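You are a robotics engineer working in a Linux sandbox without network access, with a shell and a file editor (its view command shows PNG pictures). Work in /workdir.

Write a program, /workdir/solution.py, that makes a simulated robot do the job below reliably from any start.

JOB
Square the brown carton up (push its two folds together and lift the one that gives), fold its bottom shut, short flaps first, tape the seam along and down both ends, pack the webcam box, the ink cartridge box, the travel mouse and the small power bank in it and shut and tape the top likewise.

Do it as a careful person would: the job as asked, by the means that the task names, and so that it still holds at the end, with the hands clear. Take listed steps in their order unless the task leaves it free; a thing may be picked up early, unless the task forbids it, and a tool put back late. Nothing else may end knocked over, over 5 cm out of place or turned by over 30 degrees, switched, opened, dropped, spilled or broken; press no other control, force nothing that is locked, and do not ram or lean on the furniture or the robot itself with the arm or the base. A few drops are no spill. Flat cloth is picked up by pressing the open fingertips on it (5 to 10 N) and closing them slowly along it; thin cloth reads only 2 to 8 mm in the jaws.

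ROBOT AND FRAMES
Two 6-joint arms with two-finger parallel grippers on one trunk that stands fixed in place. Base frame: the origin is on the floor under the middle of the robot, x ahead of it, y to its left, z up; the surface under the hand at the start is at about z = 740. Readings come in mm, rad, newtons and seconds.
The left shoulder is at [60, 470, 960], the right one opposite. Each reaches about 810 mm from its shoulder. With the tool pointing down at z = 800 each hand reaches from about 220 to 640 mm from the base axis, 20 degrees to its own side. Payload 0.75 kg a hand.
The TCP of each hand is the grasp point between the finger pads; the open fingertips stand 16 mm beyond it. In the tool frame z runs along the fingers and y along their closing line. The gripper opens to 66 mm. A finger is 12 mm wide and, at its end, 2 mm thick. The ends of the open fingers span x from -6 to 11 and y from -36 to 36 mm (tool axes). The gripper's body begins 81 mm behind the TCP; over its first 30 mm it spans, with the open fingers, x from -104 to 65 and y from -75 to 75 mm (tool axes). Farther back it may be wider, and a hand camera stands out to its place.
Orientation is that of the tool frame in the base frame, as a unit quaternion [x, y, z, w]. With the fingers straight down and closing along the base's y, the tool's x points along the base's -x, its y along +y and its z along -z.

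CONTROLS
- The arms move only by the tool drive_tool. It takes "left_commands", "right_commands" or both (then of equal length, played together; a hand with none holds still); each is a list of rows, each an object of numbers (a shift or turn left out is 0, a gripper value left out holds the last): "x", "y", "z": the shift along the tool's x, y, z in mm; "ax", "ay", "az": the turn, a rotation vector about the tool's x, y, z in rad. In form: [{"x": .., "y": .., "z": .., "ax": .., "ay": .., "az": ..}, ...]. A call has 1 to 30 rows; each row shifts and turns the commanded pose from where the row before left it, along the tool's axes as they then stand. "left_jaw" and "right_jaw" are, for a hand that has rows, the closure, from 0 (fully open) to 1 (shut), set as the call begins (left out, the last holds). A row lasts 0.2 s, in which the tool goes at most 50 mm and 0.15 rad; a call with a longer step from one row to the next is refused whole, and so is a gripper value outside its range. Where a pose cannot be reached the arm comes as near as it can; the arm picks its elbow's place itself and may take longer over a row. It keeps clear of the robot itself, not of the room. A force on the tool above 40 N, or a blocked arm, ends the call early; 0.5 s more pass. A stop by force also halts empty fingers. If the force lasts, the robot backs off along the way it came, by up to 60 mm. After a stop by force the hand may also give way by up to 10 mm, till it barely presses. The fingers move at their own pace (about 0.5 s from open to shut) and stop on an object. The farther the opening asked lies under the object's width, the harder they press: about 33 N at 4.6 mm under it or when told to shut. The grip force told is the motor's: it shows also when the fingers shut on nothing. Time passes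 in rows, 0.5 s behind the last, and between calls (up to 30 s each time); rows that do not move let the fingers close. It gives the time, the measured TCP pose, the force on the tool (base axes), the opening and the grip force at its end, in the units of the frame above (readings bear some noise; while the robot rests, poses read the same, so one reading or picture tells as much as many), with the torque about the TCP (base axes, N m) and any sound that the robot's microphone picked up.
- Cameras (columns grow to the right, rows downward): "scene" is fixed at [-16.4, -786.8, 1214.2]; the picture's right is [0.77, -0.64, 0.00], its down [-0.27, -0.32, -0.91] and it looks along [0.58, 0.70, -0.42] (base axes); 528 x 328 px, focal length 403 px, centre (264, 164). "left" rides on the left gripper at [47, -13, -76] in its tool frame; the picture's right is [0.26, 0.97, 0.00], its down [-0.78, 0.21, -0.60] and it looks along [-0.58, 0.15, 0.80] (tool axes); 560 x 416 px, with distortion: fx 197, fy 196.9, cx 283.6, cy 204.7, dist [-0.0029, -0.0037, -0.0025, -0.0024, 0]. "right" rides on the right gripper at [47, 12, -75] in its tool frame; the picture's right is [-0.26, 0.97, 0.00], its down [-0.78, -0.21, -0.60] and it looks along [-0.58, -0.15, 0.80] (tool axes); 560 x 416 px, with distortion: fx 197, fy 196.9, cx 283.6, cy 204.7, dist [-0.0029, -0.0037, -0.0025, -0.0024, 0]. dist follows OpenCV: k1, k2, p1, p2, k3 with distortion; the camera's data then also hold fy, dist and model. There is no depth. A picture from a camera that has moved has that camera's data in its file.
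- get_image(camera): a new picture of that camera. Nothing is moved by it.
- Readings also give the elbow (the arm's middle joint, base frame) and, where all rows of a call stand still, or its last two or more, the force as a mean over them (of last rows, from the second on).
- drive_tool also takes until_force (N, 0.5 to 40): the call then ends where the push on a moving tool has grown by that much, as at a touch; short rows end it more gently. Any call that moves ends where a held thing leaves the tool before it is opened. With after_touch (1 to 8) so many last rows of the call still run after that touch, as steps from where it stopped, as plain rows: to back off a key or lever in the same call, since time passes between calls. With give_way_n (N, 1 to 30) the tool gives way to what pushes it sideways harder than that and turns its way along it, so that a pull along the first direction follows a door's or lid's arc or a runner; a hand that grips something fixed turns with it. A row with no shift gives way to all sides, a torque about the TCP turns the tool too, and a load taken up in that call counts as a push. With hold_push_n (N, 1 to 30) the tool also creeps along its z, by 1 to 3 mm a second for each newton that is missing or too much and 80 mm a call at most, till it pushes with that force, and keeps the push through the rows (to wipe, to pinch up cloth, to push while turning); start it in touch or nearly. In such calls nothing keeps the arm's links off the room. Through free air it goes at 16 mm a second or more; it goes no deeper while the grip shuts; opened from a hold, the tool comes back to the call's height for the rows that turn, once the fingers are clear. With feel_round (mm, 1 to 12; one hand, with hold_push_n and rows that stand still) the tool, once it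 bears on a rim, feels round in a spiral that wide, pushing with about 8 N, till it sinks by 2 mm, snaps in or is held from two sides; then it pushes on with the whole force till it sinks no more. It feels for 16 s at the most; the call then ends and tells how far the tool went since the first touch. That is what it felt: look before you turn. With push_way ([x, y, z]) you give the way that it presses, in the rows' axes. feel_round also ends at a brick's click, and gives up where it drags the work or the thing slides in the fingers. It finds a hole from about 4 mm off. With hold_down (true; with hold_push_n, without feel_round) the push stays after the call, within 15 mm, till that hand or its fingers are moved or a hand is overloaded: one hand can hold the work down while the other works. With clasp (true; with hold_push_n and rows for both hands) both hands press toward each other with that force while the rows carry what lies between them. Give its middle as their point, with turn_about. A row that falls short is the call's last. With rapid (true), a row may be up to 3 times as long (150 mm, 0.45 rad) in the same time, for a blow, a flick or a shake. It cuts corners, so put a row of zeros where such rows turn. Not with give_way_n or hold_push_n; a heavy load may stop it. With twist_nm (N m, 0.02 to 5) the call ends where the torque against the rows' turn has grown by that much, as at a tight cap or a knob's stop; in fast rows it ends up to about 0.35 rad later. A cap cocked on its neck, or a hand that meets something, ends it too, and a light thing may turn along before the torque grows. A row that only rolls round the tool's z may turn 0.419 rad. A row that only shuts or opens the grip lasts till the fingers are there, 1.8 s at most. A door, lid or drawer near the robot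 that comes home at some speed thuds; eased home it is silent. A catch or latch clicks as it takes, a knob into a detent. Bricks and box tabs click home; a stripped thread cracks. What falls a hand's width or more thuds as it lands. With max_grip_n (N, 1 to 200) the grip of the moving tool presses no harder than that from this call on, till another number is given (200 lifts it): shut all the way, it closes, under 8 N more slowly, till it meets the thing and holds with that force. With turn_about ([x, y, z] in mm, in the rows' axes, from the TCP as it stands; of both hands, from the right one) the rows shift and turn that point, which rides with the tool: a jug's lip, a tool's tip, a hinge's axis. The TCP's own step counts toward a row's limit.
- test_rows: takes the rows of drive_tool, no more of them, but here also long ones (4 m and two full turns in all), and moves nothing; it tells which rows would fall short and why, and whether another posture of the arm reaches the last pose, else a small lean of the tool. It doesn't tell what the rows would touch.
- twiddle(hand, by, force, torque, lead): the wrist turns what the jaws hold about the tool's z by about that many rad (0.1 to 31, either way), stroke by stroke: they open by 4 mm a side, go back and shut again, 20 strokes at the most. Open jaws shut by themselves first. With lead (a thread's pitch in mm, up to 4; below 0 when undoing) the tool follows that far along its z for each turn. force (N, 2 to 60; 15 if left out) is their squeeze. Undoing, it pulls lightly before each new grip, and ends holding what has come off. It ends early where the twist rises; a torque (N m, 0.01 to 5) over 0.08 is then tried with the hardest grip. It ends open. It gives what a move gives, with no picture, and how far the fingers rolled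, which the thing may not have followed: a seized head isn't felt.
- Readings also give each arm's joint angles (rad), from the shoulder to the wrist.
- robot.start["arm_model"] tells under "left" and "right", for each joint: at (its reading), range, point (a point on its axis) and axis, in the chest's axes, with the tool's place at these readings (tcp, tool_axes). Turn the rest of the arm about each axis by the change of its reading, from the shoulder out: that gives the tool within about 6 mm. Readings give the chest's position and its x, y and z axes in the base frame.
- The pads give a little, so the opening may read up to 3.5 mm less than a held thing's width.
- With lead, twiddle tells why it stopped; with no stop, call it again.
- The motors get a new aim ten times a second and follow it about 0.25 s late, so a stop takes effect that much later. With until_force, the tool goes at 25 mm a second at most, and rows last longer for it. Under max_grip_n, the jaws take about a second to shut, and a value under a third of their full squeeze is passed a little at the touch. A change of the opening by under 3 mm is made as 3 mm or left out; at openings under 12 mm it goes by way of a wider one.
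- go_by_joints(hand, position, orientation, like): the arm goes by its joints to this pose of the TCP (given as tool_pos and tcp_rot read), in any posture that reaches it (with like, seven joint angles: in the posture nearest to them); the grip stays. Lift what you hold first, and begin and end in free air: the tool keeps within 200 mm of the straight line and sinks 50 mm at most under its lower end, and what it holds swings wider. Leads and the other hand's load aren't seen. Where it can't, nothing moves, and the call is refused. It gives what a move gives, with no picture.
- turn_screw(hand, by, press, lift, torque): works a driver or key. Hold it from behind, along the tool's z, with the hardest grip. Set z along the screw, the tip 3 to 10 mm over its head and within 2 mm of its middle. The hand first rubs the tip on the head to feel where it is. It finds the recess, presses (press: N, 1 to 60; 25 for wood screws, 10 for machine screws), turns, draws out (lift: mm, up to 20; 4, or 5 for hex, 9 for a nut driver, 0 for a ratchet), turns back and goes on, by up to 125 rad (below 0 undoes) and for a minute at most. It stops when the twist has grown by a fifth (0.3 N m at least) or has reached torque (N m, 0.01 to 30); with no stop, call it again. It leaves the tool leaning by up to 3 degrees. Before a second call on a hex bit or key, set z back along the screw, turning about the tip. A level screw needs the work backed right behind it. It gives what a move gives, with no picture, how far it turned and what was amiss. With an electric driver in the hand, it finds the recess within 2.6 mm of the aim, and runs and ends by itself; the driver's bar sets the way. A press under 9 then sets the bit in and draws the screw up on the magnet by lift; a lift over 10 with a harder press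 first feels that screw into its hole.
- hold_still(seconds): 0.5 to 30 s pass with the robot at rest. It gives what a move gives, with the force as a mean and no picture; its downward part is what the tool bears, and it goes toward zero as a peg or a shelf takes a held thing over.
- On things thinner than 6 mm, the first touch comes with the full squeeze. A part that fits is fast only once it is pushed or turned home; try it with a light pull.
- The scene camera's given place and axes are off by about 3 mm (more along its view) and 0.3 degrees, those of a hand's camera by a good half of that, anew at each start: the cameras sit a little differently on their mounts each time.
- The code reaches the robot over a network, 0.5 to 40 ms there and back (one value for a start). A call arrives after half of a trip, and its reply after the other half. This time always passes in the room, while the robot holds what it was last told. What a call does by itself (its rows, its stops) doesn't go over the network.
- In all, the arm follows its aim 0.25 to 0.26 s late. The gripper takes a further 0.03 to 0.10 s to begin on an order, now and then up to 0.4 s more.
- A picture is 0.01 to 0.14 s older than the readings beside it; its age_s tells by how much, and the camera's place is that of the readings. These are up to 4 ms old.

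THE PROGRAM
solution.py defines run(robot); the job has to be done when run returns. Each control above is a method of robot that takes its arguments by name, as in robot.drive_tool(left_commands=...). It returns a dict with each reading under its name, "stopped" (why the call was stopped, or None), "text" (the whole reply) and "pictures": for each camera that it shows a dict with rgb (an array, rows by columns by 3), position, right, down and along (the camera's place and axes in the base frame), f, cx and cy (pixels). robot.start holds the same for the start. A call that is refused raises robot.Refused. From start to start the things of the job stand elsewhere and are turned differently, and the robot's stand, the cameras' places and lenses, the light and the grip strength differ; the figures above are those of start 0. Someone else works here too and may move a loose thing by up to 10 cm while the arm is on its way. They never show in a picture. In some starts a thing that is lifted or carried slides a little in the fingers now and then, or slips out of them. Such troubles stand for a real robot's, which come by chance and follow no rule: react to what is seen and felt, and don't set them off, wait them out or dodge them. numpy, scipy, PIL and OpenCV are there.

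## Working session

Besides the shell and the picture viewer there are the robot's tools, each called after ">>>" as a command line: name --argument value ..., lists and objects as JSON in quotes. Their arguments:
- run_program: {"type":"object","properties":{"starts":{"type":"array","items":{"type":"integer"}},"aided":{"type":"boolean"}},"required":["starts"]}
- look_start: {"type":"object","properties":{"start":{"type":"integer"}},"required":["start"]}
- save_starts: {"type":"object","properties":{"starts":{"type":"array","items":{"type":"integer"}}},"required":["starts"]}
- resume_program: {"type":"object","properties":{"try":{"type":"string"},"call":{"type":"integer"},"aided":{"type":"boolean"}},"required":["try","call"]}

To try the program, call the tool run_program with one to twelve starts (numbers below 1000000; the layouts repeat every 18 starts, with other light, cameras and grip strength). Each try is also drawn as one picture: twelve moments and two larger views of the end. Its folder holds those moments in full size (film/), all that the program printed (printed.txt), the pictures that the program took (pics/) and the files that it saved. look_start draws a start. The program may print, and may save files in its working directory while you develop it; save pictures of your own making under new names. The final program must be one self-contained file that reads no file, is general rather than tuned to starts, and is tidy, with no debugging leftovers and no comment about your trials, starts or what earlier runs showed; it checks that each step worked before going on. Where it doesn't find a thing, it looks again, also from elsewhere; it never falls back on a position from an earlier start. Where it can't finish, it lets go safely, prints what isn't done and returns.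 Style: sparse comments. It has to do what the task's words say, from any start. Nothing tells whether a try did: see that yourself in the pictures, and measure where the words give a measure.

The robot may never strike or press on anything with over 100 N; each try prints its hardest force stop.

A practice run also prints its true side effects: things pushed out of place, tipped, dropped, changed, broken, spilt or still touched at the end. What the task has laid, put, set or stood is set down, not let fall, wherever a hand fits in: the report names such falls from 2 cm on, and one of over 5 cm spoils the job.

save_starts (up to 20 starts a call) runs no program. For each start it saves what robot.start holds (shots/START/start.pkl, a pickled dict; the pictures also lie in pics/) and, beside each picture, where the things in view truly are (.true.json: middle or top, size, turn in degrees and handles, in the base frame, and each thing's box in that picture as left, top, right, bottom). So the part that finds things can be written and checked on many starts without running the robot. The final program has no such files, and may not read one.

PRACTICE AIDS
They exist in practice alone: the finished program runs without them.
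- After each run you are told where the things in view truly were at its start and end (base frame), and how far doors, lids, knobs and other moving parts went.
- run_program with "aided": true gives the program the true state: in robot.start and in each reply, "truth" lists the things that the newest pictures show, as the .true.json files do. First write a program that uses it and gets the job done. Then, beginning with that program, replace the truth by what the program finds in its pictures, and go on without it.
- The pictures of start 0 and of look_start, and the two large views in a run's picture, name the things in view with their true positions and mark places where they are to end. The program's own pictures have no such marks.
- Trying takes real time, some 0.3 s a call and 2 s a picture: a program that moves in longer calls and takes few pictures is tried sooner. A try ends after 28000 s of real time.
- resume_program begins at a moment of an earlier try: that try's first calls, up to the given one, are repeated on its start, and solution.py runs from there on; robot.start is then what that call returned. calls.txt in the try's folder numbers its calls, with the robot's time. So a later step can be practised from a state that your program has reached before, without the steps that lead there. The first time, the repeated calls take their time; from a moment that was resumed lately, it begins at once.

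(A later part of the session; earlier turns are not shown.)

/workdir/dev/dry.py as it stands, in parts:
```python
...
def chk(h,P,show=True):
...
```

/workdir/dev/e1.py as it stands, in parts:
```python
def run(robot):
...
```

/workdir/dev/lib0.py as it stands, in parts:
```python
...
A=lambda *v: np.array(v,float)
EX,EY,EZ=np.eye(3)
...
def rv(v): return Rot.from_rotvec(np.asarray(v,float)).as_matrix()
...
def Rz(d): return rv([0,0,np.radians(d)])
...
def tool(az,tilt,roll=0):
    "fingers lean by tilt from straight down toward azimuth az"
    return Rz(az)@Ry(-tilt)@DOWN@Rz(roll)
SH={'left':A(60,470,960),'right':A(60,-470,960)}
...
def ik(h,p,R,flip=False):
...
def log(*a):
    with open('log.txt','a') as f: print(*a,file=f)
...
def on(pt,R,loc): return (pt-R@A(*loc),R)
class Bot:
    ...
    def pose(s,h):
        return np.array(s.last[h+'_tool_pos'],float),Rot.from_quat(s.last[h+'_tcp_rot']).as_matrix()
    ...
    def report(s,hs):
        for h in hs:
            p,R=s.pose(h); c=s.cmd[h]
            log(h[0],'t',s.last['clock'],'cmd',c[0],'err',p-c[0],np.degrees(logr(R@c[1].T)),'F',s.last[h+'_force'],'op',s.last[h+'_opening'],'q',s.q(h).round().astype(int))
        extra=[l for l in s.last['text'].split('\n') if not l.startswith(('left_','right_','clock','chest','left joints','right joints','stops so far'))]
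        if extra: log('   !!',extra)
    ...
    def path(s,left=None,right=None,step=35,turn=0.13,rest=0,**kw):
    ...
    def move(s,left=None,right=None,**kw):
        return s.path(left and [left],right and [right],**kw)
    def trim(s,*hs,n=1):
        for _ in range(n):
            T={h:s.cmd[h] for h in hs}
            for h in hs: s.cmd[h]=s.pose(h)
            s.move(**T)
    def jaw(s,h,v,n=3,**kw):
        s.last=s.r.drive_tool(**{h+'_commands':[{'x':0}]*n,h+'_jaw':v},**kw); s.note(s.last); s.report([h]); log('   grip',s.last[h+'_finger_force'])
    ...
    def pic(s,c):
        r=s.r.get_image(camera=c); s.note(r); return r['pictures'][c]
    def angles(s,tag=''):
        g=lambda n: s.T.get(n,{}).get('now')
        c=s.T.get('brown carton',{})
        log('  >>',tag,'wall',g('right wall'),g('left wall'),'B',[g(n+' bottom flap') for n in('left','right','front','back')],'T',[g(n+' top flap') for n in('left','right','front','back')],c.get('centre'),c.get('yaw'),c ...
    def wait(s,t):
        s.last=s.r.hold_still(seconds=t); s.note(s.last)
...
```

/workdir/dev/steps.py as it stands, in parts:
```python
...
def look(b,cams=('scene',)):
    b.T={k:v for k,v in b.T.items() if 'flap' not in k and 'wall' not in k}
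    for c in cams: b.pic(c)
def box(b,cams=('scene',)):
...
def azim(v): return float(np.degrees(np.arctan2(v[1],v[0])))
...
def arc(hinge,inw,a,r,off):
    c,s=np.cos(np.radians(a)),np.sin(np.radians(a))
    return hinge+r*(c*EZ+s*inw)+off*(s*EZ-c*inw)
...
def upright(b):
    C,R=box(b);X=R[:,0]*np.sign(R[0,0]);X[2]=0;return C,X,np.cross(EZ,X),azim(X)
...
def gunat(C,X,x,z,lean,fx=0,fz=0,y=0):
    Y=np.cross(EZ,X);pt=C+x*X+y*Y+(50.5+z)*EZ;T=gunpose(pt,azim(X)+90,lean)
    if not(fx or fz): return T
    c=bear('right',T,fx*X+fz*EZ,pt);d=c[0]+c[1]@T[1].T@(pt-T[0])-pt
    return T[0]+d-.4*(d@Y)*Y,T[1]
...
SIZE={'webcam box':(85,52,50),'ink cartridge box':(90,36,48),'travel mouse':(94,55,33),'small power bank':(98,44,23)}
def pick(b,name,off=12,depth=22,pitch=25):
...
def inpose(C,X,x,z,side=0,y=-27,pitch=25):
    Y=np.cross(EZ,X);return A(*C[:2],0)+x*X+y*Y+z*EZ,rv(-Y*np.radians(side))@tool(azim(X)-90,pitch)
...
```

```bash
cd /workdir; cat dev/lib0.py; cat dev/steps.py
```

```text
import numpy as np, cv2, time, json, pickle
from scipy.spatial.transform import Rotation as Rot
np.set_printoptions(precision=1, suppress=True, linewidth=200)
A=lambda *v: np.array(v,float)
EX,EY,EZ=np.eye(3)
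def unit(v):
    v=np.asarray(v,float); return v/np.linalg.norm(v)
def rv(v): return Rot.from_rotvec(np.asarray(v,float)).as_matrix()
def logr(R): return Rot.from_matrix(R).as_rotvec()
def Rz(d): return rv([0,0,np.radians(d)])
def Ry(d): return rv([0,np.radians(d),0])
def Rx(d): return rv([np.radians(d),0,0])
DOWN=np.diag([-1.,1,-1])
def frame(z,y):
    z=unit(z); y=np.asarray(y,float); y=unit(y-z*(y@z)); return np.c_[np.cross(y,z),y,z]
def tool(az,tilt,roll=0):
    "fingers lean by tilt from straight down toward azimuth az"
    return Rz(az)@Ry(-tilt)@DOWN@Rz(roll)
SH={'left':A(60,470,960),'right':A(60,-470,960)}
LO=np.degrees([-3.05,-1.815,0.035,-3.05,-1.83,-3.05]);HI=np.degrees([3.05,1.22,3.106,3.05,2.199,3.05])
def ik(h,p,R,flip=False):
    w=p-200*R[:,2]-SH[h]; az=np.degrees(np.arctan2(w[1],w[0])); r=np.hypot(w[0],w[1]); d=np.hypot(r,w[2])
    c=(d*d-305.9**2-300**2)/(2*305.9*300)
    if c>1: return None
    e=np.arccos(c); u=np.arctan2(r,w[2])-np.arctan2(300*np.sin(e),305.9+300*c)
    M=(Rz(az)@Ry(np.degrees(u+e))).T@R
    q5=np.arccos(np.clip(M[2,2],-1,1)); q4=np.arctan2(M[1,2],M[0,2]); q6=np.arctan2(M[2,1],-M[2,0])
    if flip: q5=-q5; q4-=np.pi*np.sign(q4); q6-=np.pi*np.sign(q6)
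    s=-1 if h=='left' else 1
    return np.degrees([s*np.radians(az),u-0.196,e+0.196,s*q4,q5,s*q6])
def log(*a):
    with open('log.txt','a') as f: print(*a,file=f)
def at(tip,R): return (tip-R@A(3,0,16),R)
def on(pt,R,loc): return (pt-R@A(*loc),R)
class Bot:
    def __init__(s,robot):
        s.r=robot; s.last=robot.start; s.T={}; s.note(robot.start); s.quiet=False
        s.cmd={h:s.pose(h) for h in('left','right')}
    def note(s,r):
        for t in r.get('truth') or []: s.T[t['name'].replace('brown carton ','')]=t
    def pose(s,h):
        return np.array(s.last[h+'_tool_pos'],float),Rot.from_quat(s.last[h+'_tcp_rot']).as_matrix()
    def q(s,h): return np.degrees(np.array(s.last[h+'_joint angles'])[[0,1,3,4,5,6]])
    def report(s,hs):
        for h in hs:
            p,R=s.pose(h); c=s.cmd[h]
            log(h[0],'t',s.last['clock'],'cmd',c[0],'err',p-c[0],np.degrees(logr(R@c[1].T)),'F',s.last[h+'_force'],'op',s.last[h+'_opening'],'q',s.q(h).round().astype(int))
        extra=[l for l in s.last['text'].split('\n') if not l.startswith(('left_','right_','clock','chest','left joints','right joints','stops so far'))]
        if extra: log('   !!',extra)
    def qn(s,h,p,R,q0):
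        c=[q for q in (ik(h,p,R),ik(h,p,R,True)) if q is not None]
        if not c: return q0
        c=[q0+(q-q0+180)%360-180 for q in c]
        return min(c,key=lambda q:np.abs(q-q0).sum())
    def path(s,left=None,right=None,step=35,turn=0.13,rest=0,**kw):
        T={h:[s.cmd[h]]+[(np.array(p,float),R) for p,R in t] for h,t in(('left',left),('right',right)) if t is not None}
        P={h:[t[0]] for h,t in T.items()}; q={h:s.qn(h,*T[h][0],s.q(h)) for h in T}
        mid=lambda a,b,f:(a[0]+f*(b[0]-a[0]),a[1]@rv(f*logr(a[1].T@b[1])))
        for k in range(1,len(next(iter(T.values())))):
            n=1
            for h,t in T.items():
                n=max(n,int(np.ceil(np.linalg.norm(t[k][0]-t[k-1][0])/step)),int(np.ceil(np.linalg.norm(logr(t[k-1][1].T@t[k][1]))/turn)))
            f=0
            while f<1-1e-6:
                d=min(1/n,1-f)
                for _ in range(6):
                    N={h:mid(T[h][k-1],T[h][k],f+d) for h in T}; qq={h:s.qn(h,*N[h],q[h]) for h in T}
                    if max(np.abs(qq[h]-q[h]).max() for h in T)<11: break
                    d/=2
                f+=d;q=qq
                for h in T:
                    P[h].append(N[h])
                    if (q[h]<LO).any() or (q[h]>HI).any(): log('   LIMIT',h,q[h])
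        rows={h:[dict(zip(('x','y','z','ax','ay','az'),map(float,[*(a[1].T@(b[0]-a[0])),*logr(a[1].T@b[1])]))) for a,b in zip(t,t[1:])]+[{'x':0}]*rest for h,t in P.items()}
        n=len(rows[h])
        for i in range(0,n,30):
            s.last=s.r.drive_tool(**{h+'_commands':rows[h][i:i+30] for h in T},**kw); s.note(s.last)
            bad=s.last['stopped'] or 'out of reach' in s.last['text']
            if bad: break
        for h in T: s.cmd[h]=T[h][-1]
        if not s.quiet or bad: s.report(T)
        if not bad:
            with open('rec.txt','a') as f:
                for h in T: print(json.dumps([h,list(s.cmd[h][0]),s.cmd[h][1].tolist()]+[s.last[h+k] for k in('_tool_pos','_tcp_rot','_joint angles','_force','_moment')]+[rest]),file=f)
        if bad:
            for h in T: s.cmd[h]=s.pose(h)
        return s.last
    def move(s,left=None,right=None,**kw):
        return s.path(left and [left],right and [right],**kw)
    def trim(s,*hs,n=1):
        for _ in range(n):
            T={h:s.cmd[h] for h in hs}
            for h in hs: s.cmd[h]=s.pose(h)
            s.move(**T)
    def jaw(s,h,v,n=3,**kw):
        s.last=s.r.drive_tool(**{h+'_commands':[{'x':0}]*n,h+'_jaw':v},**kw); s.note(s.last); s.report([h]); log('   grip',s.last[h+'_finger_force'])
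    def joints(s,h,p,R,like=None):
        kw={} if like is None else {'like':[float(v) for v in np.insert(np.radians(like),2,0)]}
        s.last=s.r.go_by_joints(hand=h,position=[float(v) for v in p],orientation=[float(v) for v in Rot.from_matrix(R).as_quat()],**kw); s.note(s.last)
        s.cmd[h]=(np.array(p,float),R); s.report([h])
    def pic(s,c):
        r=s.r.get_image(camera=c); s.note(r); return r['pictures'][c]
    def angles(s,tag=''):
        g=lambda n: s.T.get(n,{}).get('now')
        c=s.T.get('brown carton',{})
        log('  >>',tag,'wall',g('right wall'),g('left wall'),'B',[g(n+' bottom flap') for n in('left','right','front','back')],'T',[g(n+' top flap') for n in('left','right','front','back')],c.get('centre'),c.get('yaw'),c.get('tilt'))
    def wait(s,t):
        s.last=s.r.hold_still(seconds=t); s.note(s.last)
def shift(b,name,to,yaw_to):
    t=b.T[name];c=np.array(t['centre']);yaw=t['yaw']+(90 if t['size'][0]<t['size'][1] else 0)
    az=np.degrees(np.arctan2(c[1]-470,c[0]-60)); yaw=az+(yaw-az+90)%180-90
    R=tool(yaw,0);z=A(0,0,max(c[2],760))-A(0,0,c[2])
    b.move(left=(c+90*EZ,R),left_jaw=0);b.move(left=(c+z,R),step=15);b.jaw('left',1,4,max_grip_n=15)
    q=A(*to,c[2]);R2=tool(yaw_to,0)
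    b.path(left=[(c+90*EZ,R),(q+90*EZ,R2),(q+z+2*EZ,R2)],step=25);b.jaw('left',0,3,max_grip_n=200);b.move(left=(q+90*EZ,R2))
def chain(h,q):
    "joint axes, points and tool pose for joint angles in degrees"
    s=-1 if h=='left' else 1
    R=Rz(s*q[0]);p=SH[h];ax=[s*EZ,R@EY];pt=[p,p]
    u=q[1]+np.degrees(.196);p=p+R@Ry(u)@A(0,0,305.9);ax.append(R@EY);pt.append(p)
    R=R@Ry(q[1]+q[2]);p=p+R@A(0,0,300);ax.append(s*R@EZ)
    R=R@Rz(s*q[3]);ax.append(R@EY);R=R@Ry(q[4]);ax.append(s*R@EZ);R=R@Rz(s*q[5]);pt+=[p]*3
    return np.array(ax),np.array(pt),p+200*R[:,2],R
def jac(h,q,at=None):
    ax,pt,p,R=chain(h,q);return np.r_[np.cross(ax,(p if at is None else at)-pt).T/1000,ax.T]
KJ=A(66,280,280,70,200,10)
def bear(h,T,F,at=None):
    "command that makes the tool at pose T push with force F at the point at"
    q=ik(h,*T);at=T[0]+16*T[1][:,2] if at is None else at
    return chain(h,q+np.degrees(jac(h,q,at)[:3].T@F/KJ))[2:]
RT=(9,0,16);LC=(-4,0,16);TIP=(3,0,16)
def carton(b):
    c=b.T['brown carton']; return A(*c['centre'][:2],740),c['yaw'],Rz(c['yaw'])@EX
def drag(b,to,yaw_to):
    C,yaw,e=carton(b)
    def P(C,yaw,dz):
        e=Rz(yaw)@EX
        return on(C-85*e+(7+dz)*EZ,tool(yaw,25),RT),on(C+95*e+(11+dz)*EZ,tool(yaw+150,15),RT)
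    l,r=P(C,yaw,50);b.move(left=l,right=r,left_jaw=1,right_jaw=1)
    l,r=P(C,yaw,-8);b.move(left=l,right=r,step=15,rest=1)
    l,r=P(A(*to,740),yaw_to,-8);b.move(left=l,right=r,step=15,turn=.05,rest=1)
    l,r=P(A(*to,740),yaw_to,60);b.move(left=l,right=r)
def square(b,amax=138,hold=1):
    C,yaw,e=carton(b)
    L=C-110*e; H=C+110*e+3*EZ
    RL=tool(yaw,30,-90); RR=tool(yaw+190,33)
    b.path(left=[on(L-12*e+50*EZ,RL,TIP),on(L-12*e-8*EZ,RL,TIP)],right=[on(H+170*e+50*EZ,RR,RT),on(H+170*e-4*EZ,RR,RT)],step=20,left_jaw=1,right_jaw=1,rest=1)
    for ov,up in ((22,-2),(30,15),(36,30),(44,30),(52,30)):
        b.move(right=on(H+(158-ov)*e+up*EZ,RR,RT),step=8,rest=2)
        if b.T['right wall']['now']>3: break
    b.angles('pop %d'%ov)
    U=lambda a,e=e:e*np.cos(np.radians(a))+EZ*np.sin(np.radians(a))
    def F(a,push,down=0):
        p=H+150*U(a)
        return p+push*unit(L-p)-down*U(a)
    for a,pu,tl in ((20,28,30),(35,26,33),(50,24,38),(65,22,44),(78,20,48),(90,18,50)):
        b.move(left=on(L-12*e-6*EZ,tool(yaw,tl,-90),TIP),right=on(F(a,pu),RR,LC),step=8,rest=1);b.angles(a)
    b.move(right=on(F(92,12,10),RR,LC),step=8,rest=1);b.angles('press')
    C2,y2,e2=carton(b);RL=tool(yaw,25,-90)
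    top=lambda a,dz: on(C2+30*e2+150*U(a,e2)+(6.4+dz)*EZ,RL,TIP)
    b.path(left=[on(L-70*e+40*EZ,tool(yaw,45,-90),TIP),on(L-90*e+200*EZ,RL,TIP),top(92,30)]);b.quiet=False;b.move(left=top(94,-26),step=10,rest=1);b.angles('press');b.pic('scene')
    b.move(right=on(F(87,-50,-30),RR,LC),step=15);b.angles('right off')
    for a in (105,120,amax):
        b.move(left=top(a,-24+(a-105)*.35),step=10,rest=1);b.angles(a)
    b.wait(hold);b.angles('wait');b.pic('scene')
    for a in (120,105,90):
        b.move(left=top(a,-14),step=10,rest=1);b.angles(a)
    b.move(left=top(90,50));b.angles('off')
    b.wait(3);b.angles('wait');b.pic('scene')
def clasp(C,yaw,half,phi,tilt=65,roll=180):
    e=Rz(yaw)@EX; W=rv(-e*np.radians(phi)); loc=(10,0,16) if roll else (-5,0,16)
    return dict(left=on(C-half*e,W@tool(yaw,tilt,roll),loc),right=on(C+half*e,W@tool(yaw+180,tilt,roll),loc))
def look(b,cams=('scene',)):
    b.T={k:v for k,v in b.T.items() if 'flap' not in k and 'wall' not in k}
    for c in cams: b.pic(c)
def box(b,cams=('scene',)):
    "centre and axes (X left to right, Y to front, Z to top)"
    look(b,cams)
    a=np.radians(b.T.get('right wall',b.T.get('left wall',{'now':90}))['now']);s=75*np.cos(a);h=75*np.sin(a)
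    M={'front':(-s,h+1.5,50.5),'back':(s,-h-1.5,50.5),'left':(-111.5,0,47),'right':(111.5,0,47)};P=[];Q=[]
    for n,m in M.items():
        for e,k in(('top',1),('bottom',-1)):
            t=b.T.get('%s %s flap'%(n,e))
            if t: P.append(A(*m)*A(1,1,k));Q.append(t['pivot'])
    P=np.array(P);Q=np.array(Q);r,rs=Rot.align_vectors(Q-Q.mean(0),P-P.mean(0));R=r.as_matrix()
    C=Q.mean(0)-R@P.mean(0);log('  box',C,'X',R[:,0]*100,'Z',R[:,2]*100,'n',len(P),'res',round(rs,1))
    return C,R
def azim(v): return float(np.degrees(np.arctan2(v[1],v[0])))
def flapgrip(C,R,sy,sz,beta=20,dev=25,flip=1,back=0,x=0,depth=50):
    "tool pose pinching the long flap at side sy (Y) and end sz (Z), bent outward by beta"
    n=sy*R[:,1];o=sz*R[:,2];c,s=np.cos(np.radians(beta)),np.sin(np.radians(beta))
    o,n=c*o+s*n,c*n-s*o
    z=-o*np.cos(np.radians(dev))+R[:,0]*np.sin(np.radians(dev))
    return C+R@A(x,75*sy,50.5*sz)+depth*o-back*z,frame(z,flip*n)
def standup(b,to,yaw_to):
    C,R=box(b);X=R[:,0]
    G=lambda C,R,**k: flapgrip(C,R,-1,-1,flip=FL,**k)
    b.move(left=(A(330,120,1000),tool(-40,30,-90*FL)),right=(A(380,-380,980),tool(20,0)),left_jaw=0)
    b.path(left=[G(C,R,back=60),G(C,R)],step=20,rest=1);b.jaw('left',1,4);box(b);b.angles('pinch')
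    R1=Rz(yaw_to-azim(X))@rv(-X*np.pi/2)@R;C1=A(*to,866)
    P=[]
    for f in (.15,.3,.45,.6,.8,1):
        Rf=Rz(f**1.3*(yaw_to-azim(X)))@rv(-X*np.pi/2*f)@R
        z=740+75*abs(Rf[2,1])+125.5*abs(Rf[2,2])+25
        P.append(G(A(*(C+f*(C1-C))[:2],z)-35*np.sin(np.pi*f)*EX,Rf,beta=20-18*f,dev=25+10*f))
    b.path(left=P[:3],step=25,turn=.1)
    b.path(left=P[3:],step=25,turn=.1,rest=2);box(b);b.angles('hang')
    b.move(left=G(C1,R1,beta=2,dev=35),step=8,rest=1);box(b);b.angles('down')
    b.jaw('left',0.4,3);b.move(left=G(C1,R1,beta=2,dev=35,back=80),step=20)
FL=1
def arc(hinge,inw,a,r,off):
    c,s=np.cos(np.radians(a)),np.sin(np.radians(a))
    return hinge+r*(c*EZ+s*inw)+off*(s*EZ-c*inw)
def shorts(b):
    C,R=box(b);X=R[:,0]
    if X[1]>0: X=-X
    yaw=azim(X)
    def P(a,r=50,off=4,tl=30):
        return dict(left=on(arc(C-111*X+47*EZ,X,a,r,off),tool(yaw,tl,-90),TIP),right=on(arc(C+111*X+47*EZ,-X,a,r,off),tool(yaw+180,tl,90),TIP))
    b.move(**P(0,115,50),left_jaw=1,right_jaw=1);b.move(**P(0,50,25),rest=1)
    for a,tl in ((10,30),(30,30),(55,30),(80,25),(105,22),(125,20),(145,20)):
        b.move(**P(a,50,0,tl),step=12,rest=1);box(b);b.angles(a)
    b.move(**P(85,50,0,25),step=12,rest=1);box(b);b.angles('back')
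    b.move(**P(40,140,0,30),rest=3);box(b);b.angles('off')
def turnbox(b,to,yaw_to):
    C,R=box(b);sz=1 if R[2,2]>0 else -1;sy=1 if R[0,1]>0 else -1
    X=R[:,0];sx=1 if X[1]<0 else -1;d=yaw_to-azim(sx*X)
    G=lambda C,R,**k: flapgrip(C,R,sy,sz,flip=-sy*-sz*sx,beta=0,dev=30*sx,depth=52,**k)
    log(ik('left',*G(C,R)))
    b.move(left=G(C,R,back=70),right=(A(380,-380,1000),tool(20,0)),left_jaw=.3)
    b.move(left=G(C,R),step=15,rest=1);b.jaw('left',1,4)
    C1=A(*to,C[2]);b.path(left=[G(C+f*(C1-C)+8*EZ,Rz(f*d)@R) for f in(.3,.6,1)]+[G(C1,Rz(d)@R)],step=20,turn=.1,rest=1)
    b.jaw('left',.3,3);b.move(left=G(C1,Rz(d)@R,back=70))
def upright(b):
    C,R=box(b);X=R[:,0]*np.sign(R[0,0]);X[2]=0;return C,X,np.cross(EZ,X),azim(X)
def longs(b):
    C,X,Y,yaw=upright(b)
    RL=tool(yaw-65,36,-90);RR=tool(yaw+85,36,90)
    def P(i,h):
        return dict(left=on(C+(76-i)*Y+(50+h)*EZ,RL,TIP),right=on(C-(76-i)*Y+(50+h)*EZ,RR,TIP))
    b.move(**P(-40,100),left_jaw=1,right_jaw=1);b.move(**P(-22,52));b.trim('left','right');b.report(('left','right'))
    for i,h in ((20,52),(45,50),(60,40),(58,15),(52,-18)):
        b.move(**P(i,h),step=12,rest=1+5*(h<0));box(b);b.angles(i);b.report(('left','right'))
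        if b.last['stopped']: break
    b.move(**P(35,50));b.move(**P(10,100));box(b);b.angles('off')
def straddle(b,x=-50,press=22):
    C,X,Y,yaw=upright(b)
    RR=tool(yaw+85,30,90);RL=tool(yaw-10,35)
    r=lambda a,off=0: on(arc(C+60*X-76*Y+50*EZ,Y,a,48,off),RR,TIP)
    l=lambda a,off=0: on(arc(C+x*X+76*Y+50*EZ,-Y,a,42,off),RL,(9,33,16))
    b.move(left=l(30,70),right=r(35,25),left_jaw=0)
    b.path(right=[r(65),r(90,-12)],step=15)
    b.path(left=[l(35,25),l(65),l(90,-press)],step=15,rest=1);box(b);b.angles('both')
    b.move(right=r(90,60));box(b);b.angles('left')
def getgun(b):
    b.move(right=(A(380,-450,950),tool(0,0)),right_jaw=0);b.pic('right')
    g=b.T.get('blue tape gun',{'yaw':-10,'handles':[[455,-539,769]]});yaw=g['yaw'];p=A(*g['handles'][0])+52*Rz(yaw)@EX
    az=azim(p-SH['right']);d=yaw-az;s=-1 if d>0 else 1
    if abs(d)<7: yaw=az-7*s
    R=tool(yaw+180*s,0)
    b.path(right=[(A(400,-480,920),tool(az+90*s,0)),(p+70*EZ,R)],turn=.14);b.move(right=(p-6*EZ,R),step=15,rest=1);b.jaw('right',1,4)
    b.path(right=[(p+150*EZ,R),(A(400,-450,1050),R)],step=25)
    b.path(right=[(A(400,-450,1050),tool(az+90*s,0)),(A(400,-450,1050),tool(az,0))],turn=.14,rest=2)
PIV=46
def gunG(piv):
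    c,s=np.cos(np.radians(piv)),np.sin(np.radians(piv))
    return np.c_[A(c,0,s),-EY,A(s,0,-c)]
def gunpose(pt,a,lean=0,side=0):
    "tool pose with the roller's axis at pt, travel toward a+90"
    t=Rz(a+90)@EX;w=np.cross(-EZ,-t);G=gunG(PIV)
    Rg=rv(np.cross(EZ,t)*np.radians(lean))@rv(t*np.radians(side))@np.c_[-EZ,-t,w]
    return pt-Rg@A(192.5,-33,13),Rg@G.T
def gunlog(b):
    g=b.T.get('blue tape gun');log('   gun',g and (g['centre'],g['yaw'],g['tilt'],g['handles']),[ (k,v) for k,v in b.T.items() if 'tape' in k and 'gun' not in k])
def roller(b,C,X,Y):
    g=b.T['blue tape gun'];h=A(*g['handles'][0]);d=A(*g['centre'])-h
    n=b.pose('right')[1]@EY;v0=-n
    d=unit(d);p=unit(v0-d*(v0@d));k=np.arctan2(17.5,95.25);u=d*np.cos(k)-p*np.sin(k);v=p*np.cos(k)+d*np.sin(k)
    r=h+236.5*u-33*v-C-50.5*EZ
    o=A(r@X,r@Y,r[2]);log('     roller',o,'lean %.1f side %.1f'%(np.degrees(np.arctan2(u@X,-u[2])),np.degrees(np.arcsin(u@Y))),'op',b.last['right_opening'],'F',b.last['right_force'],[l for l in b.last['text'].split('\n') if 'heard' in l])
    return o
def gunat(C,X,x,z,lean,fx=0,fz=0,y=0):
    Y=np.cross(EZ,X);pt=C+x*X+y*Y+(50.5+z)*EZ;T=gunpose(pt,azim(X)+90,lean)
    if not(fx or fz): return T
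    c=bear('right',T,fx*X+fz*EZ,pt);d=c[0]+c[1]@T[1].T@(pt-T[0])-pt
    return T[0]+d-.4*(d@Y)*Y,T[1]
def tape(b):
    C,X,Y,yaw=upright(b)
    def go(*W,step=12):
        b.path(right=[gunat(C,X,*w) for w in W],step=step,rest=1);b.pic('scene');log('cmd',*W[-1]);roller(b,C,X,Y);return b.last['text']
    go((140,70,0),(95,35,5),step=25);b.trim('right');go((95,12,5,0,-14));go((20,12,8,0,-14));go((30,40,5),(100,130,0),step=25)
    p,R=b.pose('left');b.move(left=(p+45*EZ,R),step=15)
    C,X,Y,yaw=upright(b);RL=tool(yaw-70,38,-90);q=C+0*X+56*Y+50.5*EZ
    b.path(left=[on(q+50*EZ,RL,TIP),on(q+15*EZ,RL,TIP)],rest=1,left_jaw=1);b.trim('left');b.move(left=on(q-16*EZ+8*Y,RL,TIP),step=10,rest=1);b.report(['left'])
    C,X,Y,yaw=upright(b);b.angles()
    go((165,60,0),(160,-35,0),step=25);b.trim('right');go((125,-45,0,-8,0));go((125,-5,0,-8,0));go((125,22,0,-4,0),(100,12,4,0,-15));box(b)
    go((0,12,10,0,-15));go((-104,12,20,0,-15));box(b)
    go((-132,10,35),(-135,-14,52));go((-125,-14,55,10,0));go((-125,-50,55,10,0));box(b);b.angles()
    go((-160,-45,50),(-215,-30,30),(-200,60,10),step=25);b.pic('left');box(b)
    p,R=b.pose('left');b.move(left=(p+45*EZ,R),step=15)
def putgun(b,hp=A(455,-539,769),yaw=-10):
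    p=hp+52*Rz(yaw)@EX;az=azim(p-SH['right']);d=yaw-az;s=-1 if d>0 else 1
    if abs(d)<7: yaw=az-7*s
    R=tool(yaw+180*s,0);u=Rz(yaw)@EX
    b.path(right=[(A(400,-450,1050),tool(az,0)),(A(400,-450,1050),tool(az+90*s,0)),(A(400,-450,1050),R)],turn=.14)
    G=lambda a:(p+190*(1-np.cos(np.radians(a)))*u+(190*np.sin(np.radians(a))-6)*EZ,R)
    b.move(right=(G(46)[0]+45*EZ,R),rest=1);b.trim('right');b.path(right=[G(a) for a in(40,30,20,10,0)],step=15,rest=1);b.report(['right'])
    b.jaw('right',0,3);b.move(right=(p+90*EZ,R));b.pic('right');log(b.T.get('blue tape gun'))
    b.path(right=[(A(400,-450,950),tool(az+90*s,0)),(A(400,-400,950),tool(az,0))],turn=.14)
def hug(C,yaw,phi,gap=0,F=0,d=30):
    Y=Rz(yaw)@EY;W=rv(Y*np.radians(phi));t=90-d*np.cos(np.radians(phi));o={}
    for h,s in(('left',1),('right',-1)):
        T=on(C+s*(76.75+gap)*Y,W@tool(yaw-90*s,t,180),(3,0,16))
        o[h]=bear(h,T,-s*F*Y) if F else T
    return o
def flipway(C,yaw,C1,yaw1,sg,mid=A(400,0,950),ym=-10):
    W=[(C+25*EZ,yaw,0)]
    for f in np.linspace(0,1,13)[1:]:
        k=np.sin(np.pi*f)**.7;c=C+f*(C1-C);y=yaw+f*(yaw1-yaw);a=np.pi*f
        c=c+k*(mid-c);c[2]=765+111*np.sin(a)+(125 if f<.5 else 51)*abs(np.cos(a));c[2]=max(c[2],925-110*max(0,2*f-1)**2) if f>.15 else c[2]
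        W.append((c,y+k*(ym-y),sg*180*f))
    return W
def flip(b,to=(395,-25),yaw1=-25,F=9):
    C,X,Y,yaw=upright(b);H=hug(C+70*EZ,yaw,0,70)
    for h in H: b.jaw(h,0,1);b.joints(h,*H[h],like=ik(h,*H[h]))
    b.move(**hug(C,yaw,0,15),rest=1);b.trim('left','right');box(b);b.quiet=False
    b.move(**hug(C,yaw,0,0,F),step=8,rest=2);box(b)
    C1=A(*to,792);W=flipway(C,yaw,C1,yaw1,-1)
    for i,j in((0,1),(1,4),(4,7),(7,10),(10,13)):
        P=[hug(*w,0,F) for w in W[i:j]];b.path(**{h:[p[h] for p in P] for h in H},step=20,turn=.1,rest=1);log(W[j-1]);box(b)
    b.move(**hug(C1-4*EZ,yaw1,-180,0,F),step=8,rest=2);box(b)
    b.move(**hug(C1,yaw1,-180,25),step=10);b.move(**hug(C1+130*EZ,yaw1,-180,70));box(b);b.angles()
def tipway(C,yaw,a,gap=0,F=0,h=150,slide=90,lift=0):
    Y=-Rz(yaw)@EY;c,s=np.cos(np.radians(a)),np.sin(np.radians(a));n=c*Y-s*EZ;u=s*Y+c*EZ
    P=A(*C[:2],740)+(76.5-slide*min(a/60,1))*Y+h*u+lift*EZ
    l=on(P-(153+gap)*n-8*u,tool(yaw-90,45),TIP);r=on(P+gap*n,tool(90,np.interp(a,(0,45,68,86),(55,78,78,56))),(-3,0,16))
    return dict(left=bear('left',l,F*n),right=bear('right',r,-F*n)) if F else dict(left=l,right=r)
def both(b,W,**k): return b.path(left=[w['left'] for w in W],right=[w['right'] for w in W],**k)
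def tipover(b,F=6,to=(395,-30)):
    C,X,Y,yaw=upright(b);C1=A(*to,C[2])
    both(b,[tipway(C,yaw,0,50,lift=80),tipway(C,yaw,0,14)],left_jaw=0,right_jaw=1,rest=1);b.trim('left','right');box(b);b.quiet=False
    b.move(**tipway(C,yaw,0,F=F),step=8,rest=1);box(b)
    both(b,[tipway(C+f*(C1-C),yaw*(1-f),0,F=F) for f in(.5,1)],step=12,rest=1);box(b)
    for a in(15,30,45,60):
        both(b,[tipway(C1,0,a-7,F=F),tipway(C1,0,a,F=F)],step=12,rest=1);box(b)
    both(b,[tipway(C1,0,66,F=2),dict(left=tipway(C1,0,70,40)['left'],right=tipway(C1,0,72)['right'])],step=15);box(b)
    b.path(right=[tipway(C1,0,a,h=h)['right'] for a,h in((80,160),(86,195))],step=15);box(b)
    p,R=tipway(C1,0,86,h=215)['right'];b.move(right=(p+120*EZ,R));b.quiet=True
def upway(C,R,sy,sz,C1,yaw1,low,flip,dev):
    X=R[:,0]*np.sign(R[0,0]);ax=np.cross(R[:,2]*sz,EZ);P=[]
    for f in(.15,.3,.45,.6,.8,1):
        Rf=Rz(f*(yaw1-azim(X)))@rv(ax*np.pi/2*f)@R
        P.append(flapgrip(A(*(C+f*(C1-C))[:2],740+77*abs(Rf[2,1])+low*abs(Rf[2,2])+25),Rf,sy,sz,beta=20-18*f,flip=flip,dev=dev))
    return P,Rf
def topup(b,to,yaw_to,flip=1,dev=30):
    C,R=box(b);sy=1 if R[2,1]>0 else -1
    if R[2,2]<-.5: return
    G=lambda C,R,**k: flapgrip(C,R,sy,1,flip=flip,dev=dev*sy,**k)
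    b.move(left=G(C,R,back=70),left_jaw=0);b.move(left=G(C,R),step=20,rest=1);b.jaw('left',1,4);box(b)
    C1=A(*to,792);P,Rf=upway(C,R,sy,1,C1,yaw_to,52,flip,dev*sy)
    b.path(left=P[:3],step=25,turn=.1);box(b);b.path(left=P[3:],step=25,turn=.1,rest=2);box(b)
    b.move(left=G(C1+3*EZ,Rf,beta=2),step=8,rest=1);box(b);b.report(['left'])
    b.jaw('left',.4,3);b.move(left=G(C1,Rf,beta=2,back=80),step=20);box(b);b.angles()
SIZE={'webcam box':(85,52,50),'ink cartridge box':(90,36,48),'travel mouse':(94,55,33),'small power bank':(98,44,23)}
def pick(b,name,off=12,depth=22,pitch=25):
    t=b.T[name];c=A(*t['centre'][:2],740);yaw=t['yaw']+(90 if t['size'][0]<t['size'][1] else 0)
    az=azim(c-SH['left']);yaw=az-20+(yaw-az+20+90)%180-90;u=Rz(yaw)@EX
    if abs(ik('left',c+30*EZ,tool(yaw,pitch))[4])<22: pitch=0
    R=tool(yaw,pitch);p=c+off*u+max(SIZE[name][2]-depth+15,19)*EZ
    log(name,p,yaw,ik('left',p,R))
    b.move(left=(p+170*EZ-40*u,R),left_jaw=0);b.move(left=(p+45*EZ,R),rest=1);b.trim('left');b.move(left=(p,R),step=12,rest=1);b.jaw('left',1,5,max_grip_n=20)
    b.pic('left');p1,R1=b.pose('left');b.move(left=(p+200*EZ-40*u,R),step=25)
    return p1[2]-740
def inpose(C,X,x,z,side=0,y=-27,pitch=25):
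    Y=np.cross(EZ,X);return A(*C[:2],0)+x*X+y*Y+z*EZ,rv(-Y*np.radians(side))@tool(azim(X)-90,pitch)
def items(b):
    look(b,('left','scene'))
    C,X,Y,yaw=upright(b);log('    ',[(n[:6],((A(*t['centre'])-C*A(1,1,0))@np.c_[X,Y,EZ]).round().tolist(),round(t['yaw']-yaw)%180,t['tilt']) for n in SIZE for t in[b.T.get(n)] if t and np.linalg.norm(A(*t['centre'])-C)<150])
def place(b,name,way,h):
    C,X,Y,yaw=upright(b);x,z,side=way[0]
    b.path(left=[inpose(C,X,x,990,max(side,10),y=120),inpose(C,X,x,985,max(side,10))],step=30,rest=1);b.trim('left');b.pic('left')
    b.path(left=[inpose(C,X,x,880,side)],step=15,rest=1);b.trim('left');b.report(['left'])
    for x,z,side in way:
        b.move(left=inpose(C,X,x,z+h,side),step=10,rest=1);b.report(['left']);items(b)
    b.jaw('left',1-(SIZE[name][1]+10)/66,4);items(b)
    b.path(left=[inpose(C,X,x,880,side),inpose(C,X,x,970,max(side,10))],step=20);items(b);box(b);b.angles()
def pack(b):
    b.pic('scene');T=dict(b.T)
    for name,way,depth in(('small power bank',[(-25,752,0)],14),('ink cartridge box',[(25,756,0),(-5,752,0),(-5,746,0)],22),('webcam box',[(55,756,20)],22),('travel mouse',[(22,798,0)],30)):
        b.move(left=(A(400,200,1000),tool(-40,15)));b.pic('left');b.pic('scene')
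        h=pick(b,name,depth=depth)
        if b.last['left_opening']<20: return
        place(b,name,way,h)
        if b.T['brown carton']['tilt']<80: return
```

```bash
cd /workdir; cat dev/e1.py; cat dev/mk.sh dev/show.sh dev/dry.py; sed -n '225,300p' runs/051_start17/calls.txt | cut -c1-110
```

```text
def run(robot):
    b=Bot(robot);b.quiet=True
    b.trim('left','right');b.move(right=(A(380,-400,980),tool(12,0)))
    b.move(left=(A(400,200,1000),tool(-40,15)));b.pic('left');b.pic('scene')
    h=pick(b,'small power bank',off=0,depth=18);R=tool(-80,15)
    b.move(left=(A(400,240,900),R));b.move(left=(A(400,230,744+h),R),step=15,rest=1);b.jaw('left',0,3);b.move(left=(A(400,230,1000),R))
    b.move(left=(A(400,60,1000),tool(-90,45)))
    topup(b,(395,30),-30,-1,-20)
    pack(b)
#!/bin/bash
cd /workdir; cat dev/lib0.py dev/steps.py dev/e1.py > solution.py; python3 -c "import ast;ast.parse(open('solution.py').read())"
#!/bin/bash
# show.sh n cols scale pattern : log of the last run and a montage of its last n pictures
cd /workdir/runs; d=$(ls -d [0-9]* | sort -n | tail -1); echo $d
[ -f $d/log.txt ] && tail -${L:-60} $d/log.txt | cut -c1-${W:-220}
cd $d/pics; python3 /workdir/dev/mont.py ${2:-3} ${3:-1} $(ls *${4}.png | sort -n | tail -${1:-3})
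exec(open('/workdir/dev/lib0.py').read());exec(open('/workdir/dev/steps.py').read())
def chk(h,P,show=True):
    q=ik(h,*P[0]);Q=[q];D=[]
    if q is None: print('unreachable');return
    for a,b in zip(P,P[1:]):
        for f in np.linspace(0,1,21)[1:]:
            p,R=a[0]+f*(b[0]-a[0]),a[1]@rv(f*logr(a[1].T@b[1]))
            q=Bot.qn(None,h,p,R,q);Q.append(q);D.append(np.linalg.norm(p-200*R[:,2]-SH[h]))
    Q=np.array(Q)
    if show: print(h,'min',Q.min(0).round(),'max',Q.max(0).round(),'|q5|min %.0f'%np.abs(Q[:,4]).min(),'dist %.0f'%max(D),'end',Q[-1].round())
    return Q
225 337.3 s get_image
226 342.3 s drive_tool
227 343.1 s drive_tool
228 343.1 s get_image
229 345.1 s drive_tool
230 345.1 s get_image
231 347.0 s drive_tool
232 347.1 s get_image
233 348.6 s drive_tool
234 348.7 s get_image
235 350.2 s drive_tool
236 350.3 s get_image
237 351.8 s drive_tool
238 351.9 s get_image
239 353.4 s drive_tool
240 353.5 s get_image
241 355.0 s drive_tool
242 355.1 s get_image
243 356.6 s drive_tool
244 356.7 s get_image
245 358.0 s drive_tool
246 358.1 s get_image
247 358.8 s drive_tool
248 363.2 s drive_tool
249 365.3 s drive_tool
250 365.4 s get_image
251 365.4 s get_image
252 367.4 s drive_tool
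253 369.0 s drive_tool
254 369.8 s drive_tool
255 371.3 s drive_tool
256 373.1 s drive_tool
257 373.1 s get_image
258 375.5 s drive_tool
259 378.4 s drive_tool
260 381.0 s drive_tool
261 383.3 s drive_tool
262 385.2 s drive_tool
263 386.8 s drive_tool
264 386.8 s get_image
265 390.2 s drive_tool
266 391.8 s drive_tool
267 393.5 s drive_tool
268 393.6 s get_image
269 397.1 s drive_tool
270 397.2 s get_image
271 399.9 s drive_tool
272 400.0 s get_image
273 401.3 s drive_tool
274 401.4 s get_image
275 403.1 s drive_tool
276 404.5 s drive_tool
277 404.5 s get_image
278 404.6 s get_image
279 406.5 s drive_tool
280 406.6 s get_image
281 406.6 s get_image
282 409.5 s drive_tool
283 411.0 s drive_tool
284 411.8 s drive_tool
285 413.3 s drive_tool
286 415.1 s drive_tool
287 415.1 s get_image
288 417.5 s drive_tool
289 417.5 s get_image
290 420.5 s drive_tool
291 421.2 s drive_tool
292 421.3 s get_image
293 423.4 s drive_tool
294 424.4 s drive_tool
295 427.3 s drive_tool
296 427.4 s get_image
297 427.4 s get_image
298 427.5 s get_image
299 429.9 s drive_tool
300 429.9 s get_image
```

```bash
cd /workdir
cat > /tmp/r.py <<'E'
exec(open('/workdir/dev/dry.py').read())
def D(h,T): return np.linalg.norm(T[0]-200*T[1][:,2]-SH[h])
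for yaw in (-20,-30,-40):
  for cx,cy in ((405,30),(405,10),(405,-10),(405,-30),(385,10),(385,-10),(425,30)):
    X=Rz(yaw)@EX;Y=np.cross(EZ,X);C=A(cx,cy,792.4)
    pk=[D('left',inpose(C,X,x,z,s)) for x,z,s in((-16,790,0),(-16,880,0),(-16,975,10),(48,790,14),(48,975,14))]
    tp=[D('right',gunat(C,X,*w)) for w in((165,60,0),(160,-35,0),(0,12,10),(-104,12,20),(-132,10,35),(-125,-50,55),(-215,-30,30),(-200,60,10))]
    B=[D('right',on(C+x*X-25*Y+z*EZ,rv(Y*np.radians(s))@tool(yaw+90,20),TIP)) for x,z,s in((140,150,15),(135,97,15),(60,45,10))]
    print(yaw,cx,cy,np.round(pk),np.round(tp),np.round(B))
E
python3 /tmp/r.py
```

```text
-20 405 30 [517. 527. 526. 535. 568.] [644. 606. 532. 514. 519. 518. 529. 545.] [628. 612. 557.]
-20 405 10 [532. 541. 540. 549. 582.] [634. 596. 518. 497. 500. 498. 510. 528.] [617. 601. 543.]
-20 405 -10 [547. 556. 555. 564. 596.] [625. 586. 504. 479. 482. 478. 491. 512.] [607. 590. 530.]
-20 405 -30 [562. 571. 570. 580. 610.] [617. 577. 490. 463. 464. 459. 472. 495.] [597. 580. 518.]
-20 385 10 [519. 528. 529. 536. 569.] [619. 580. 507. 492. 500. 501. 512. 525.] [601. 584. 529.]
-20 385 -10 [534. 544. 543. 552. 584.] [610. 570. 493. 475. 482. 481. 493. 509.] [590. 574. 515.]
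-20 425 30 [531. 540. 538. 549. 581.] [659. 622. 543. 519. 520. 516. 528. 549.] [643. 628. 571.]
-30 405 30 [525. 535. 531. 544. 577.] [607. 568. 533. 547. 572. 586. 591. 583.] [592. 576. 535.]
-30 405 10 [540. 549. 545. 559. 591.] [598. 558. 518. 529. 553. 566. 572. 566.] [581. 565. 522.]
-30 405 -10 [555. 564. 560. 574. 605.] [589. 548. 504. 511. 534. 546. 553. 549.] [571. 554. 508.]
-30 405 -30 [570. 579. 574. 589. 619.] [581. 539. 489. 494. 516. 527. 534. 532.] [561. 544. 496.]
-30 385 10 [527. 536. 533. 546. 578.] [583. 542. 508. 525. 553. 568. 573. 563.] [565. 549. 507.]
-30 385 -10 [542. 551. 548. 561. 592.] [574. 532. 494. 507. 534. 549. 554. 546.] [555. 538. 494.]
-30 425 30 [539. 548. 544. 558. 590.] [622. 584. 543. 551. 573. 585. 591. 586.] [608. 592. 550.]
-40 405 30 [534. 544. 539. 554. 586.] [572. 531. 538. 582. 625. 652. 652. 623.] [556. 540. 516.]
-40 405 10 [549. 558. 553. 569. 600.] [563. 521. 523. 564. 606. 632. 632. 605.] [546. 529. 502.]
-40 405 -10 [564. 573. 567. 584. 614.] [554. 511. 508. 546. 587. 612. 613. 588.] [536. 519. 489.]
-40 405 -30 [579. 588. 581. 599. 629.] [546. 502. 493. 529. 568. 592. 594. 571.] [526. 509. 476.]
-40 385 10 [536. 545. 540. 556. 587.] [548. 505. 514. 560. 605. 633. 633. 602.] [530. 513. 488.]
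-40 385 -10 [551. 560. 555. 571. 602.] [539. 495. 499. 542. 586. 613. 614. 585.] [520. 502. 474.]
-40 425 30 [548. 558. 552. 568. 600.] [587. 546. 548. 587. 626. 651. 652. 626.] [572. 556. 530.]
```

```bash
cd /workdir; python3 - <<'E'
s=open('dev/steps.py').read()
i=s.index('def pick(');s=s[:i]+'''def pick(b,name,off=0,depth=22,pitch0=25):
    def aim():
        t=b.T[name];c=A(*t['centre'][:2],740);yaw=t['yaw']+(90 if t['size'][0]<t['size'][1] else 0)
        az=azim(c-SH['left']);yaw=az-20+(yaw-az+20+90)%180-90;u=Rz(yaw)@EX
        pitch=pitch0 if abs(ik('left',c+30*EZ,tool(yaw,pitch0))[4])>22 else 0
        return c+off*u+max(SIZE[name][2]-depth+15,19)*EZ,tool(yaw,pitch),u
    p,R,u=aim();log(name,p,ik('left',p,R))
    b.move(left=(p+150*EZ-40*u,R),left_jaw=0)
    for _ in range(3):
        b.pic('left');p0=p;p,R,u=aim()
        if np.linalg.norm(p-p0)<5: break
        log('moved',p0,p);b.move(left=(p+150*EZ-40*u,R))
    b.move(left=(p+45*EZ,R),rest=1);b.trim('left');b.move(left=(p,R),step=12,rest=1);b.jaw('left',1,5,max_grip_n=20)
    b.pic('left');p1,R1=b.pose('left');b.move(left=(p+200*EZ-40*u,R),step=25)
    return p1[2]-740
def inpose(C,X,x,z,side=0,y=-27,pitch=25):
    Y=np.cross(EZ,X);return A(*C[:2],0)+x*X+y*Y+z*EZ,rv(-Y*np.radians(side))@tool(azim(X)-90,pitch)
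def items(b):
    look(b,('left','scene'))
    C,X,Y,yaw=upright(b);log('    ',[(n[:6],((A(*t['centre'])-C*A(1,1,0))@np.c_[X,Y,EZ]).round().tolist(),round(t['yaw']-yaw)%180,t['tilt']) for n in SIZE for t in[b.T.get(n)] if t and np.linalg.norm(A(*t['centre'])-C)<150])
def place(b,name,x,z,side,h):
    C,X,Y,yaw=upright(b);xa=lambda zz:x-(zz-z-h)*np.tan(np.radians(side))*.5
    b.path(left=[inpose(C,X,0,990,10,y=120),inpose(C,X,0,975,10,y=-10)],step=30,rest=1);b.trim('left');b.pic('left')
    b.path(left=[inpose(C,X,xa(880),880,side,y=-20)],step=15,rest=1);b.trim('left');b.report(['left'])
    b.move(left=inpose(C,X,x,z+h,side),step=10,rest=1);b.report(['left']);items(b)
    b.jaw('left',1-(SIZE[name][1]+8)/66,4);items(b)
    b.path(left=[inpose(C,X,xa(880),880,side,y=-20),inpose(C,X,0,960,10,y=-10)],step=20);items(b);box(b);b.angles()
def pack(b):
    for name,x,z,side,depth in(('ink cartridge box',-16,746,0,18),('webcam box',48,749,14,20),('travel mouse',48,799,14,26),('small power bank',-12,793,0,18)):
        b.move(left=(A(400,200,1000),tool(-40,15)));b.pic('left');b.pic('scene')
        h=pick(b,name,depth=depth)
        if b.last['left_opening']<20: return
        place(b,name,x,z,side,h)
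        if b.T['brown carton']['tilt']<80: return
def shove(b,d):
    C,X,Y,yaw=upright(b);R=tool(yaw-90,45);P=lambda y,z:on(A(*C[:2],z)+y*Y,R,(-3,0,16))
    b.path(left=[P(110,960),P(105,795)],left_jaw=0,rest=1);b.trim('left');b.move(left=P(77-d,795),step=12,rest=1);b.move(left=P(110-d,800));b.move(left=P(120-d,960));box(b)
def topshorts(b):
    C,X,Y,yaw=upright(b)
    def P(a,c,r=50,off=0,rb=50):
        return dict(left=on(arc(C-111*X+47*EZ-25*Y,X,a,r,off),rv(-Y*np.radians(18))@tool(yaw-90,25),TIP),right=on(arc(C+111*X+47*EZ-25*Y,-X,c,rb,off),rv(Y*np.radians(12))@tool(yaw+90,15),TIP))
    b.move(**P(0,0,110,35,110),left_jaw=1,right_jaw=1);b.move(**P(0,0,52,25,52),rest=1);b.trim('left','right');b.quiet=False
    for a,c in((10,10),(30,30),(55,55),(80,80),(105,100),(125,110),(150,118)):
        b.move(**P(a,c),step=12,rest=1);box(b);b.angles(a)
    b.wait(2);box(b);b.angles();b.pic('left');b.pic('right')
    b.move(left=P(85,0)['left'],step=12);b.move(left=P(40,0,140)['left'],rest=1);box(b);b.angles('off')
def toplongs(b):
    C,X,Y,yaw=upright(b);RL=tool(yaw-65,36,-90);RR=tool(yaw+85,36,90)
    l=lambda i,h:on(C-45*X+(76-i)*Y+(50+h)*EZ,RL,TIP);r=lambda i,h:on(C+55*X-(76-i)*Y+(50+h)*EZ,RR,TIP)
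    b.move(left=l(-30,110));b.move(left=l(-22,52));b.trim('left')
    for i,h in((20,52),(45,50),(60,40),(58,15),(50,-18)):
        b.move(left=l(i,h),step=12,rest=1);box(b);b.angles(i)
    p,R=b.pose('right');b.path(right=[(p+100*EZ,R),r(-30,110),r(-22,52)]);b.trim('right');box(b);b.angles('free')
    for i,h in((20,52),(45,50),(60,40),(58,15),(50,-15)):
        b.move(right=r(i,h),step=12,rest=1);box(b);b.angles(i)
    C,X,Y,yaw=upright(b);RL2=tool(yaw-10,35);s=lambda a,off=0: on(arc(C-50*X+76*Y+50*EZ,-Y,a,42,off),RL2,(9,33,16))
    b.path(left=[l(35,50),l(10,90)]);b.move(left=s(30,60),left_jaw=0);box(b);b.angles('off')
    b.path(left=[s(35,25),s(65),s(90,-22)],step=15,rest=1);box(b);b.angles('both')
    b.move(right=r(45,70));box(b);b.angles('left')
'''
open('dev/steps.py','w').write(s)
open('dev/e1.py','w').write('''def run(robot):
    b=Bot(robot);b.quiet=True
    b.trim('left','right')
    pack(b)
    b.move(left=(A(400,200,1000),tool(-60,25)));shove(b,50)
    topshorts(b);toplongs(b)
''')
E
bash dev/mk.sh; cat > /tmp/r.py <<'E'
exec(open('/workdir/dev/dry.py').read())
yaw=-30;X=Rz(yaw)@EX;Y=np.cross(EZ,X);C=A(406,29,792.4)
R=tool(yaw-90,45);P=lambda y,z:on(A(*C[:2],z)+y*Y,R,(-3,0,16));d=50
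chk('left',[(A(400,200,1000),tool(-60,25)),P(110,960),P(105,795),P(77-d,795),P(120-d,960)])
C=C-50*Y;L0=P(120-d,960)
def P(a,c,r=50,off=0,rb=50):
    return dict(left=on(arc(C-111*X+47*EZ-25*Y,X,a,r,off),rv(-Y*np.radians(18))@tool(yaw-90,25),TIP),right=on(arc(C+111*X+47*EZ-25*Y,-X,c,rb,off),rv(Y*np.radians(12))@tool(yaw+90,15),TIP))
W=[P(0,0,110,35,110),P(0,0,52,25,52),P(55,55),P(150,118)]
RL=tool(yaw-65,36,-90);RR=tool(yaw+85,36,90)
l=lambda i,h:on(C-45*X+(76-i)*Y+(50+h)*EZ,RL,TIP);r=lambda i,h:on(C+55*X-(76-i)*Y+(50+h)*EZ,RR,TIP)
RL2=tool(yaw-10,35);s=lambda a,off=0: on(arc(C-50*X+76*Y+50*EZ,-Y,a,42,off),RL2,(9,33,16))
chk('left',[L0]+[w['left'] for w in W]+[P(40,0,140)['left'],l(-30,110),l(-22,52),l(50,-18),l(10,90),s(30,60),s(90,-22)])
chk('right',[(A(380,-400,980),tool(12,0))]+[w['right'] for w in W]+[r(-30,110),r(-22,52),r(50,-18)])
E
python3 /tmp/r.py
```

```text
left min [  24.    1.   63.   14.   53. -117.] max [ 33.  50. 103.  51.  87. -33.] |q5|min 53 dist 544 end [ 28.  36.  64.  45.  84. -99.]
left min [ 34.   6.  64. -39.  22. -98.] max [ 64.  37. 110.  49.  80.  58.] |q5|min 22 dist 534 end [ 64.  28. 102. -39.  22.  58.]
right min [ 12.  -4.  52.   0.  13. -29.] max [ 46.  39. 118.  29.  81.  68.] |q5|min 13 dist 568 end [ 46.  27. 105.  22.  13.  61.]
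```

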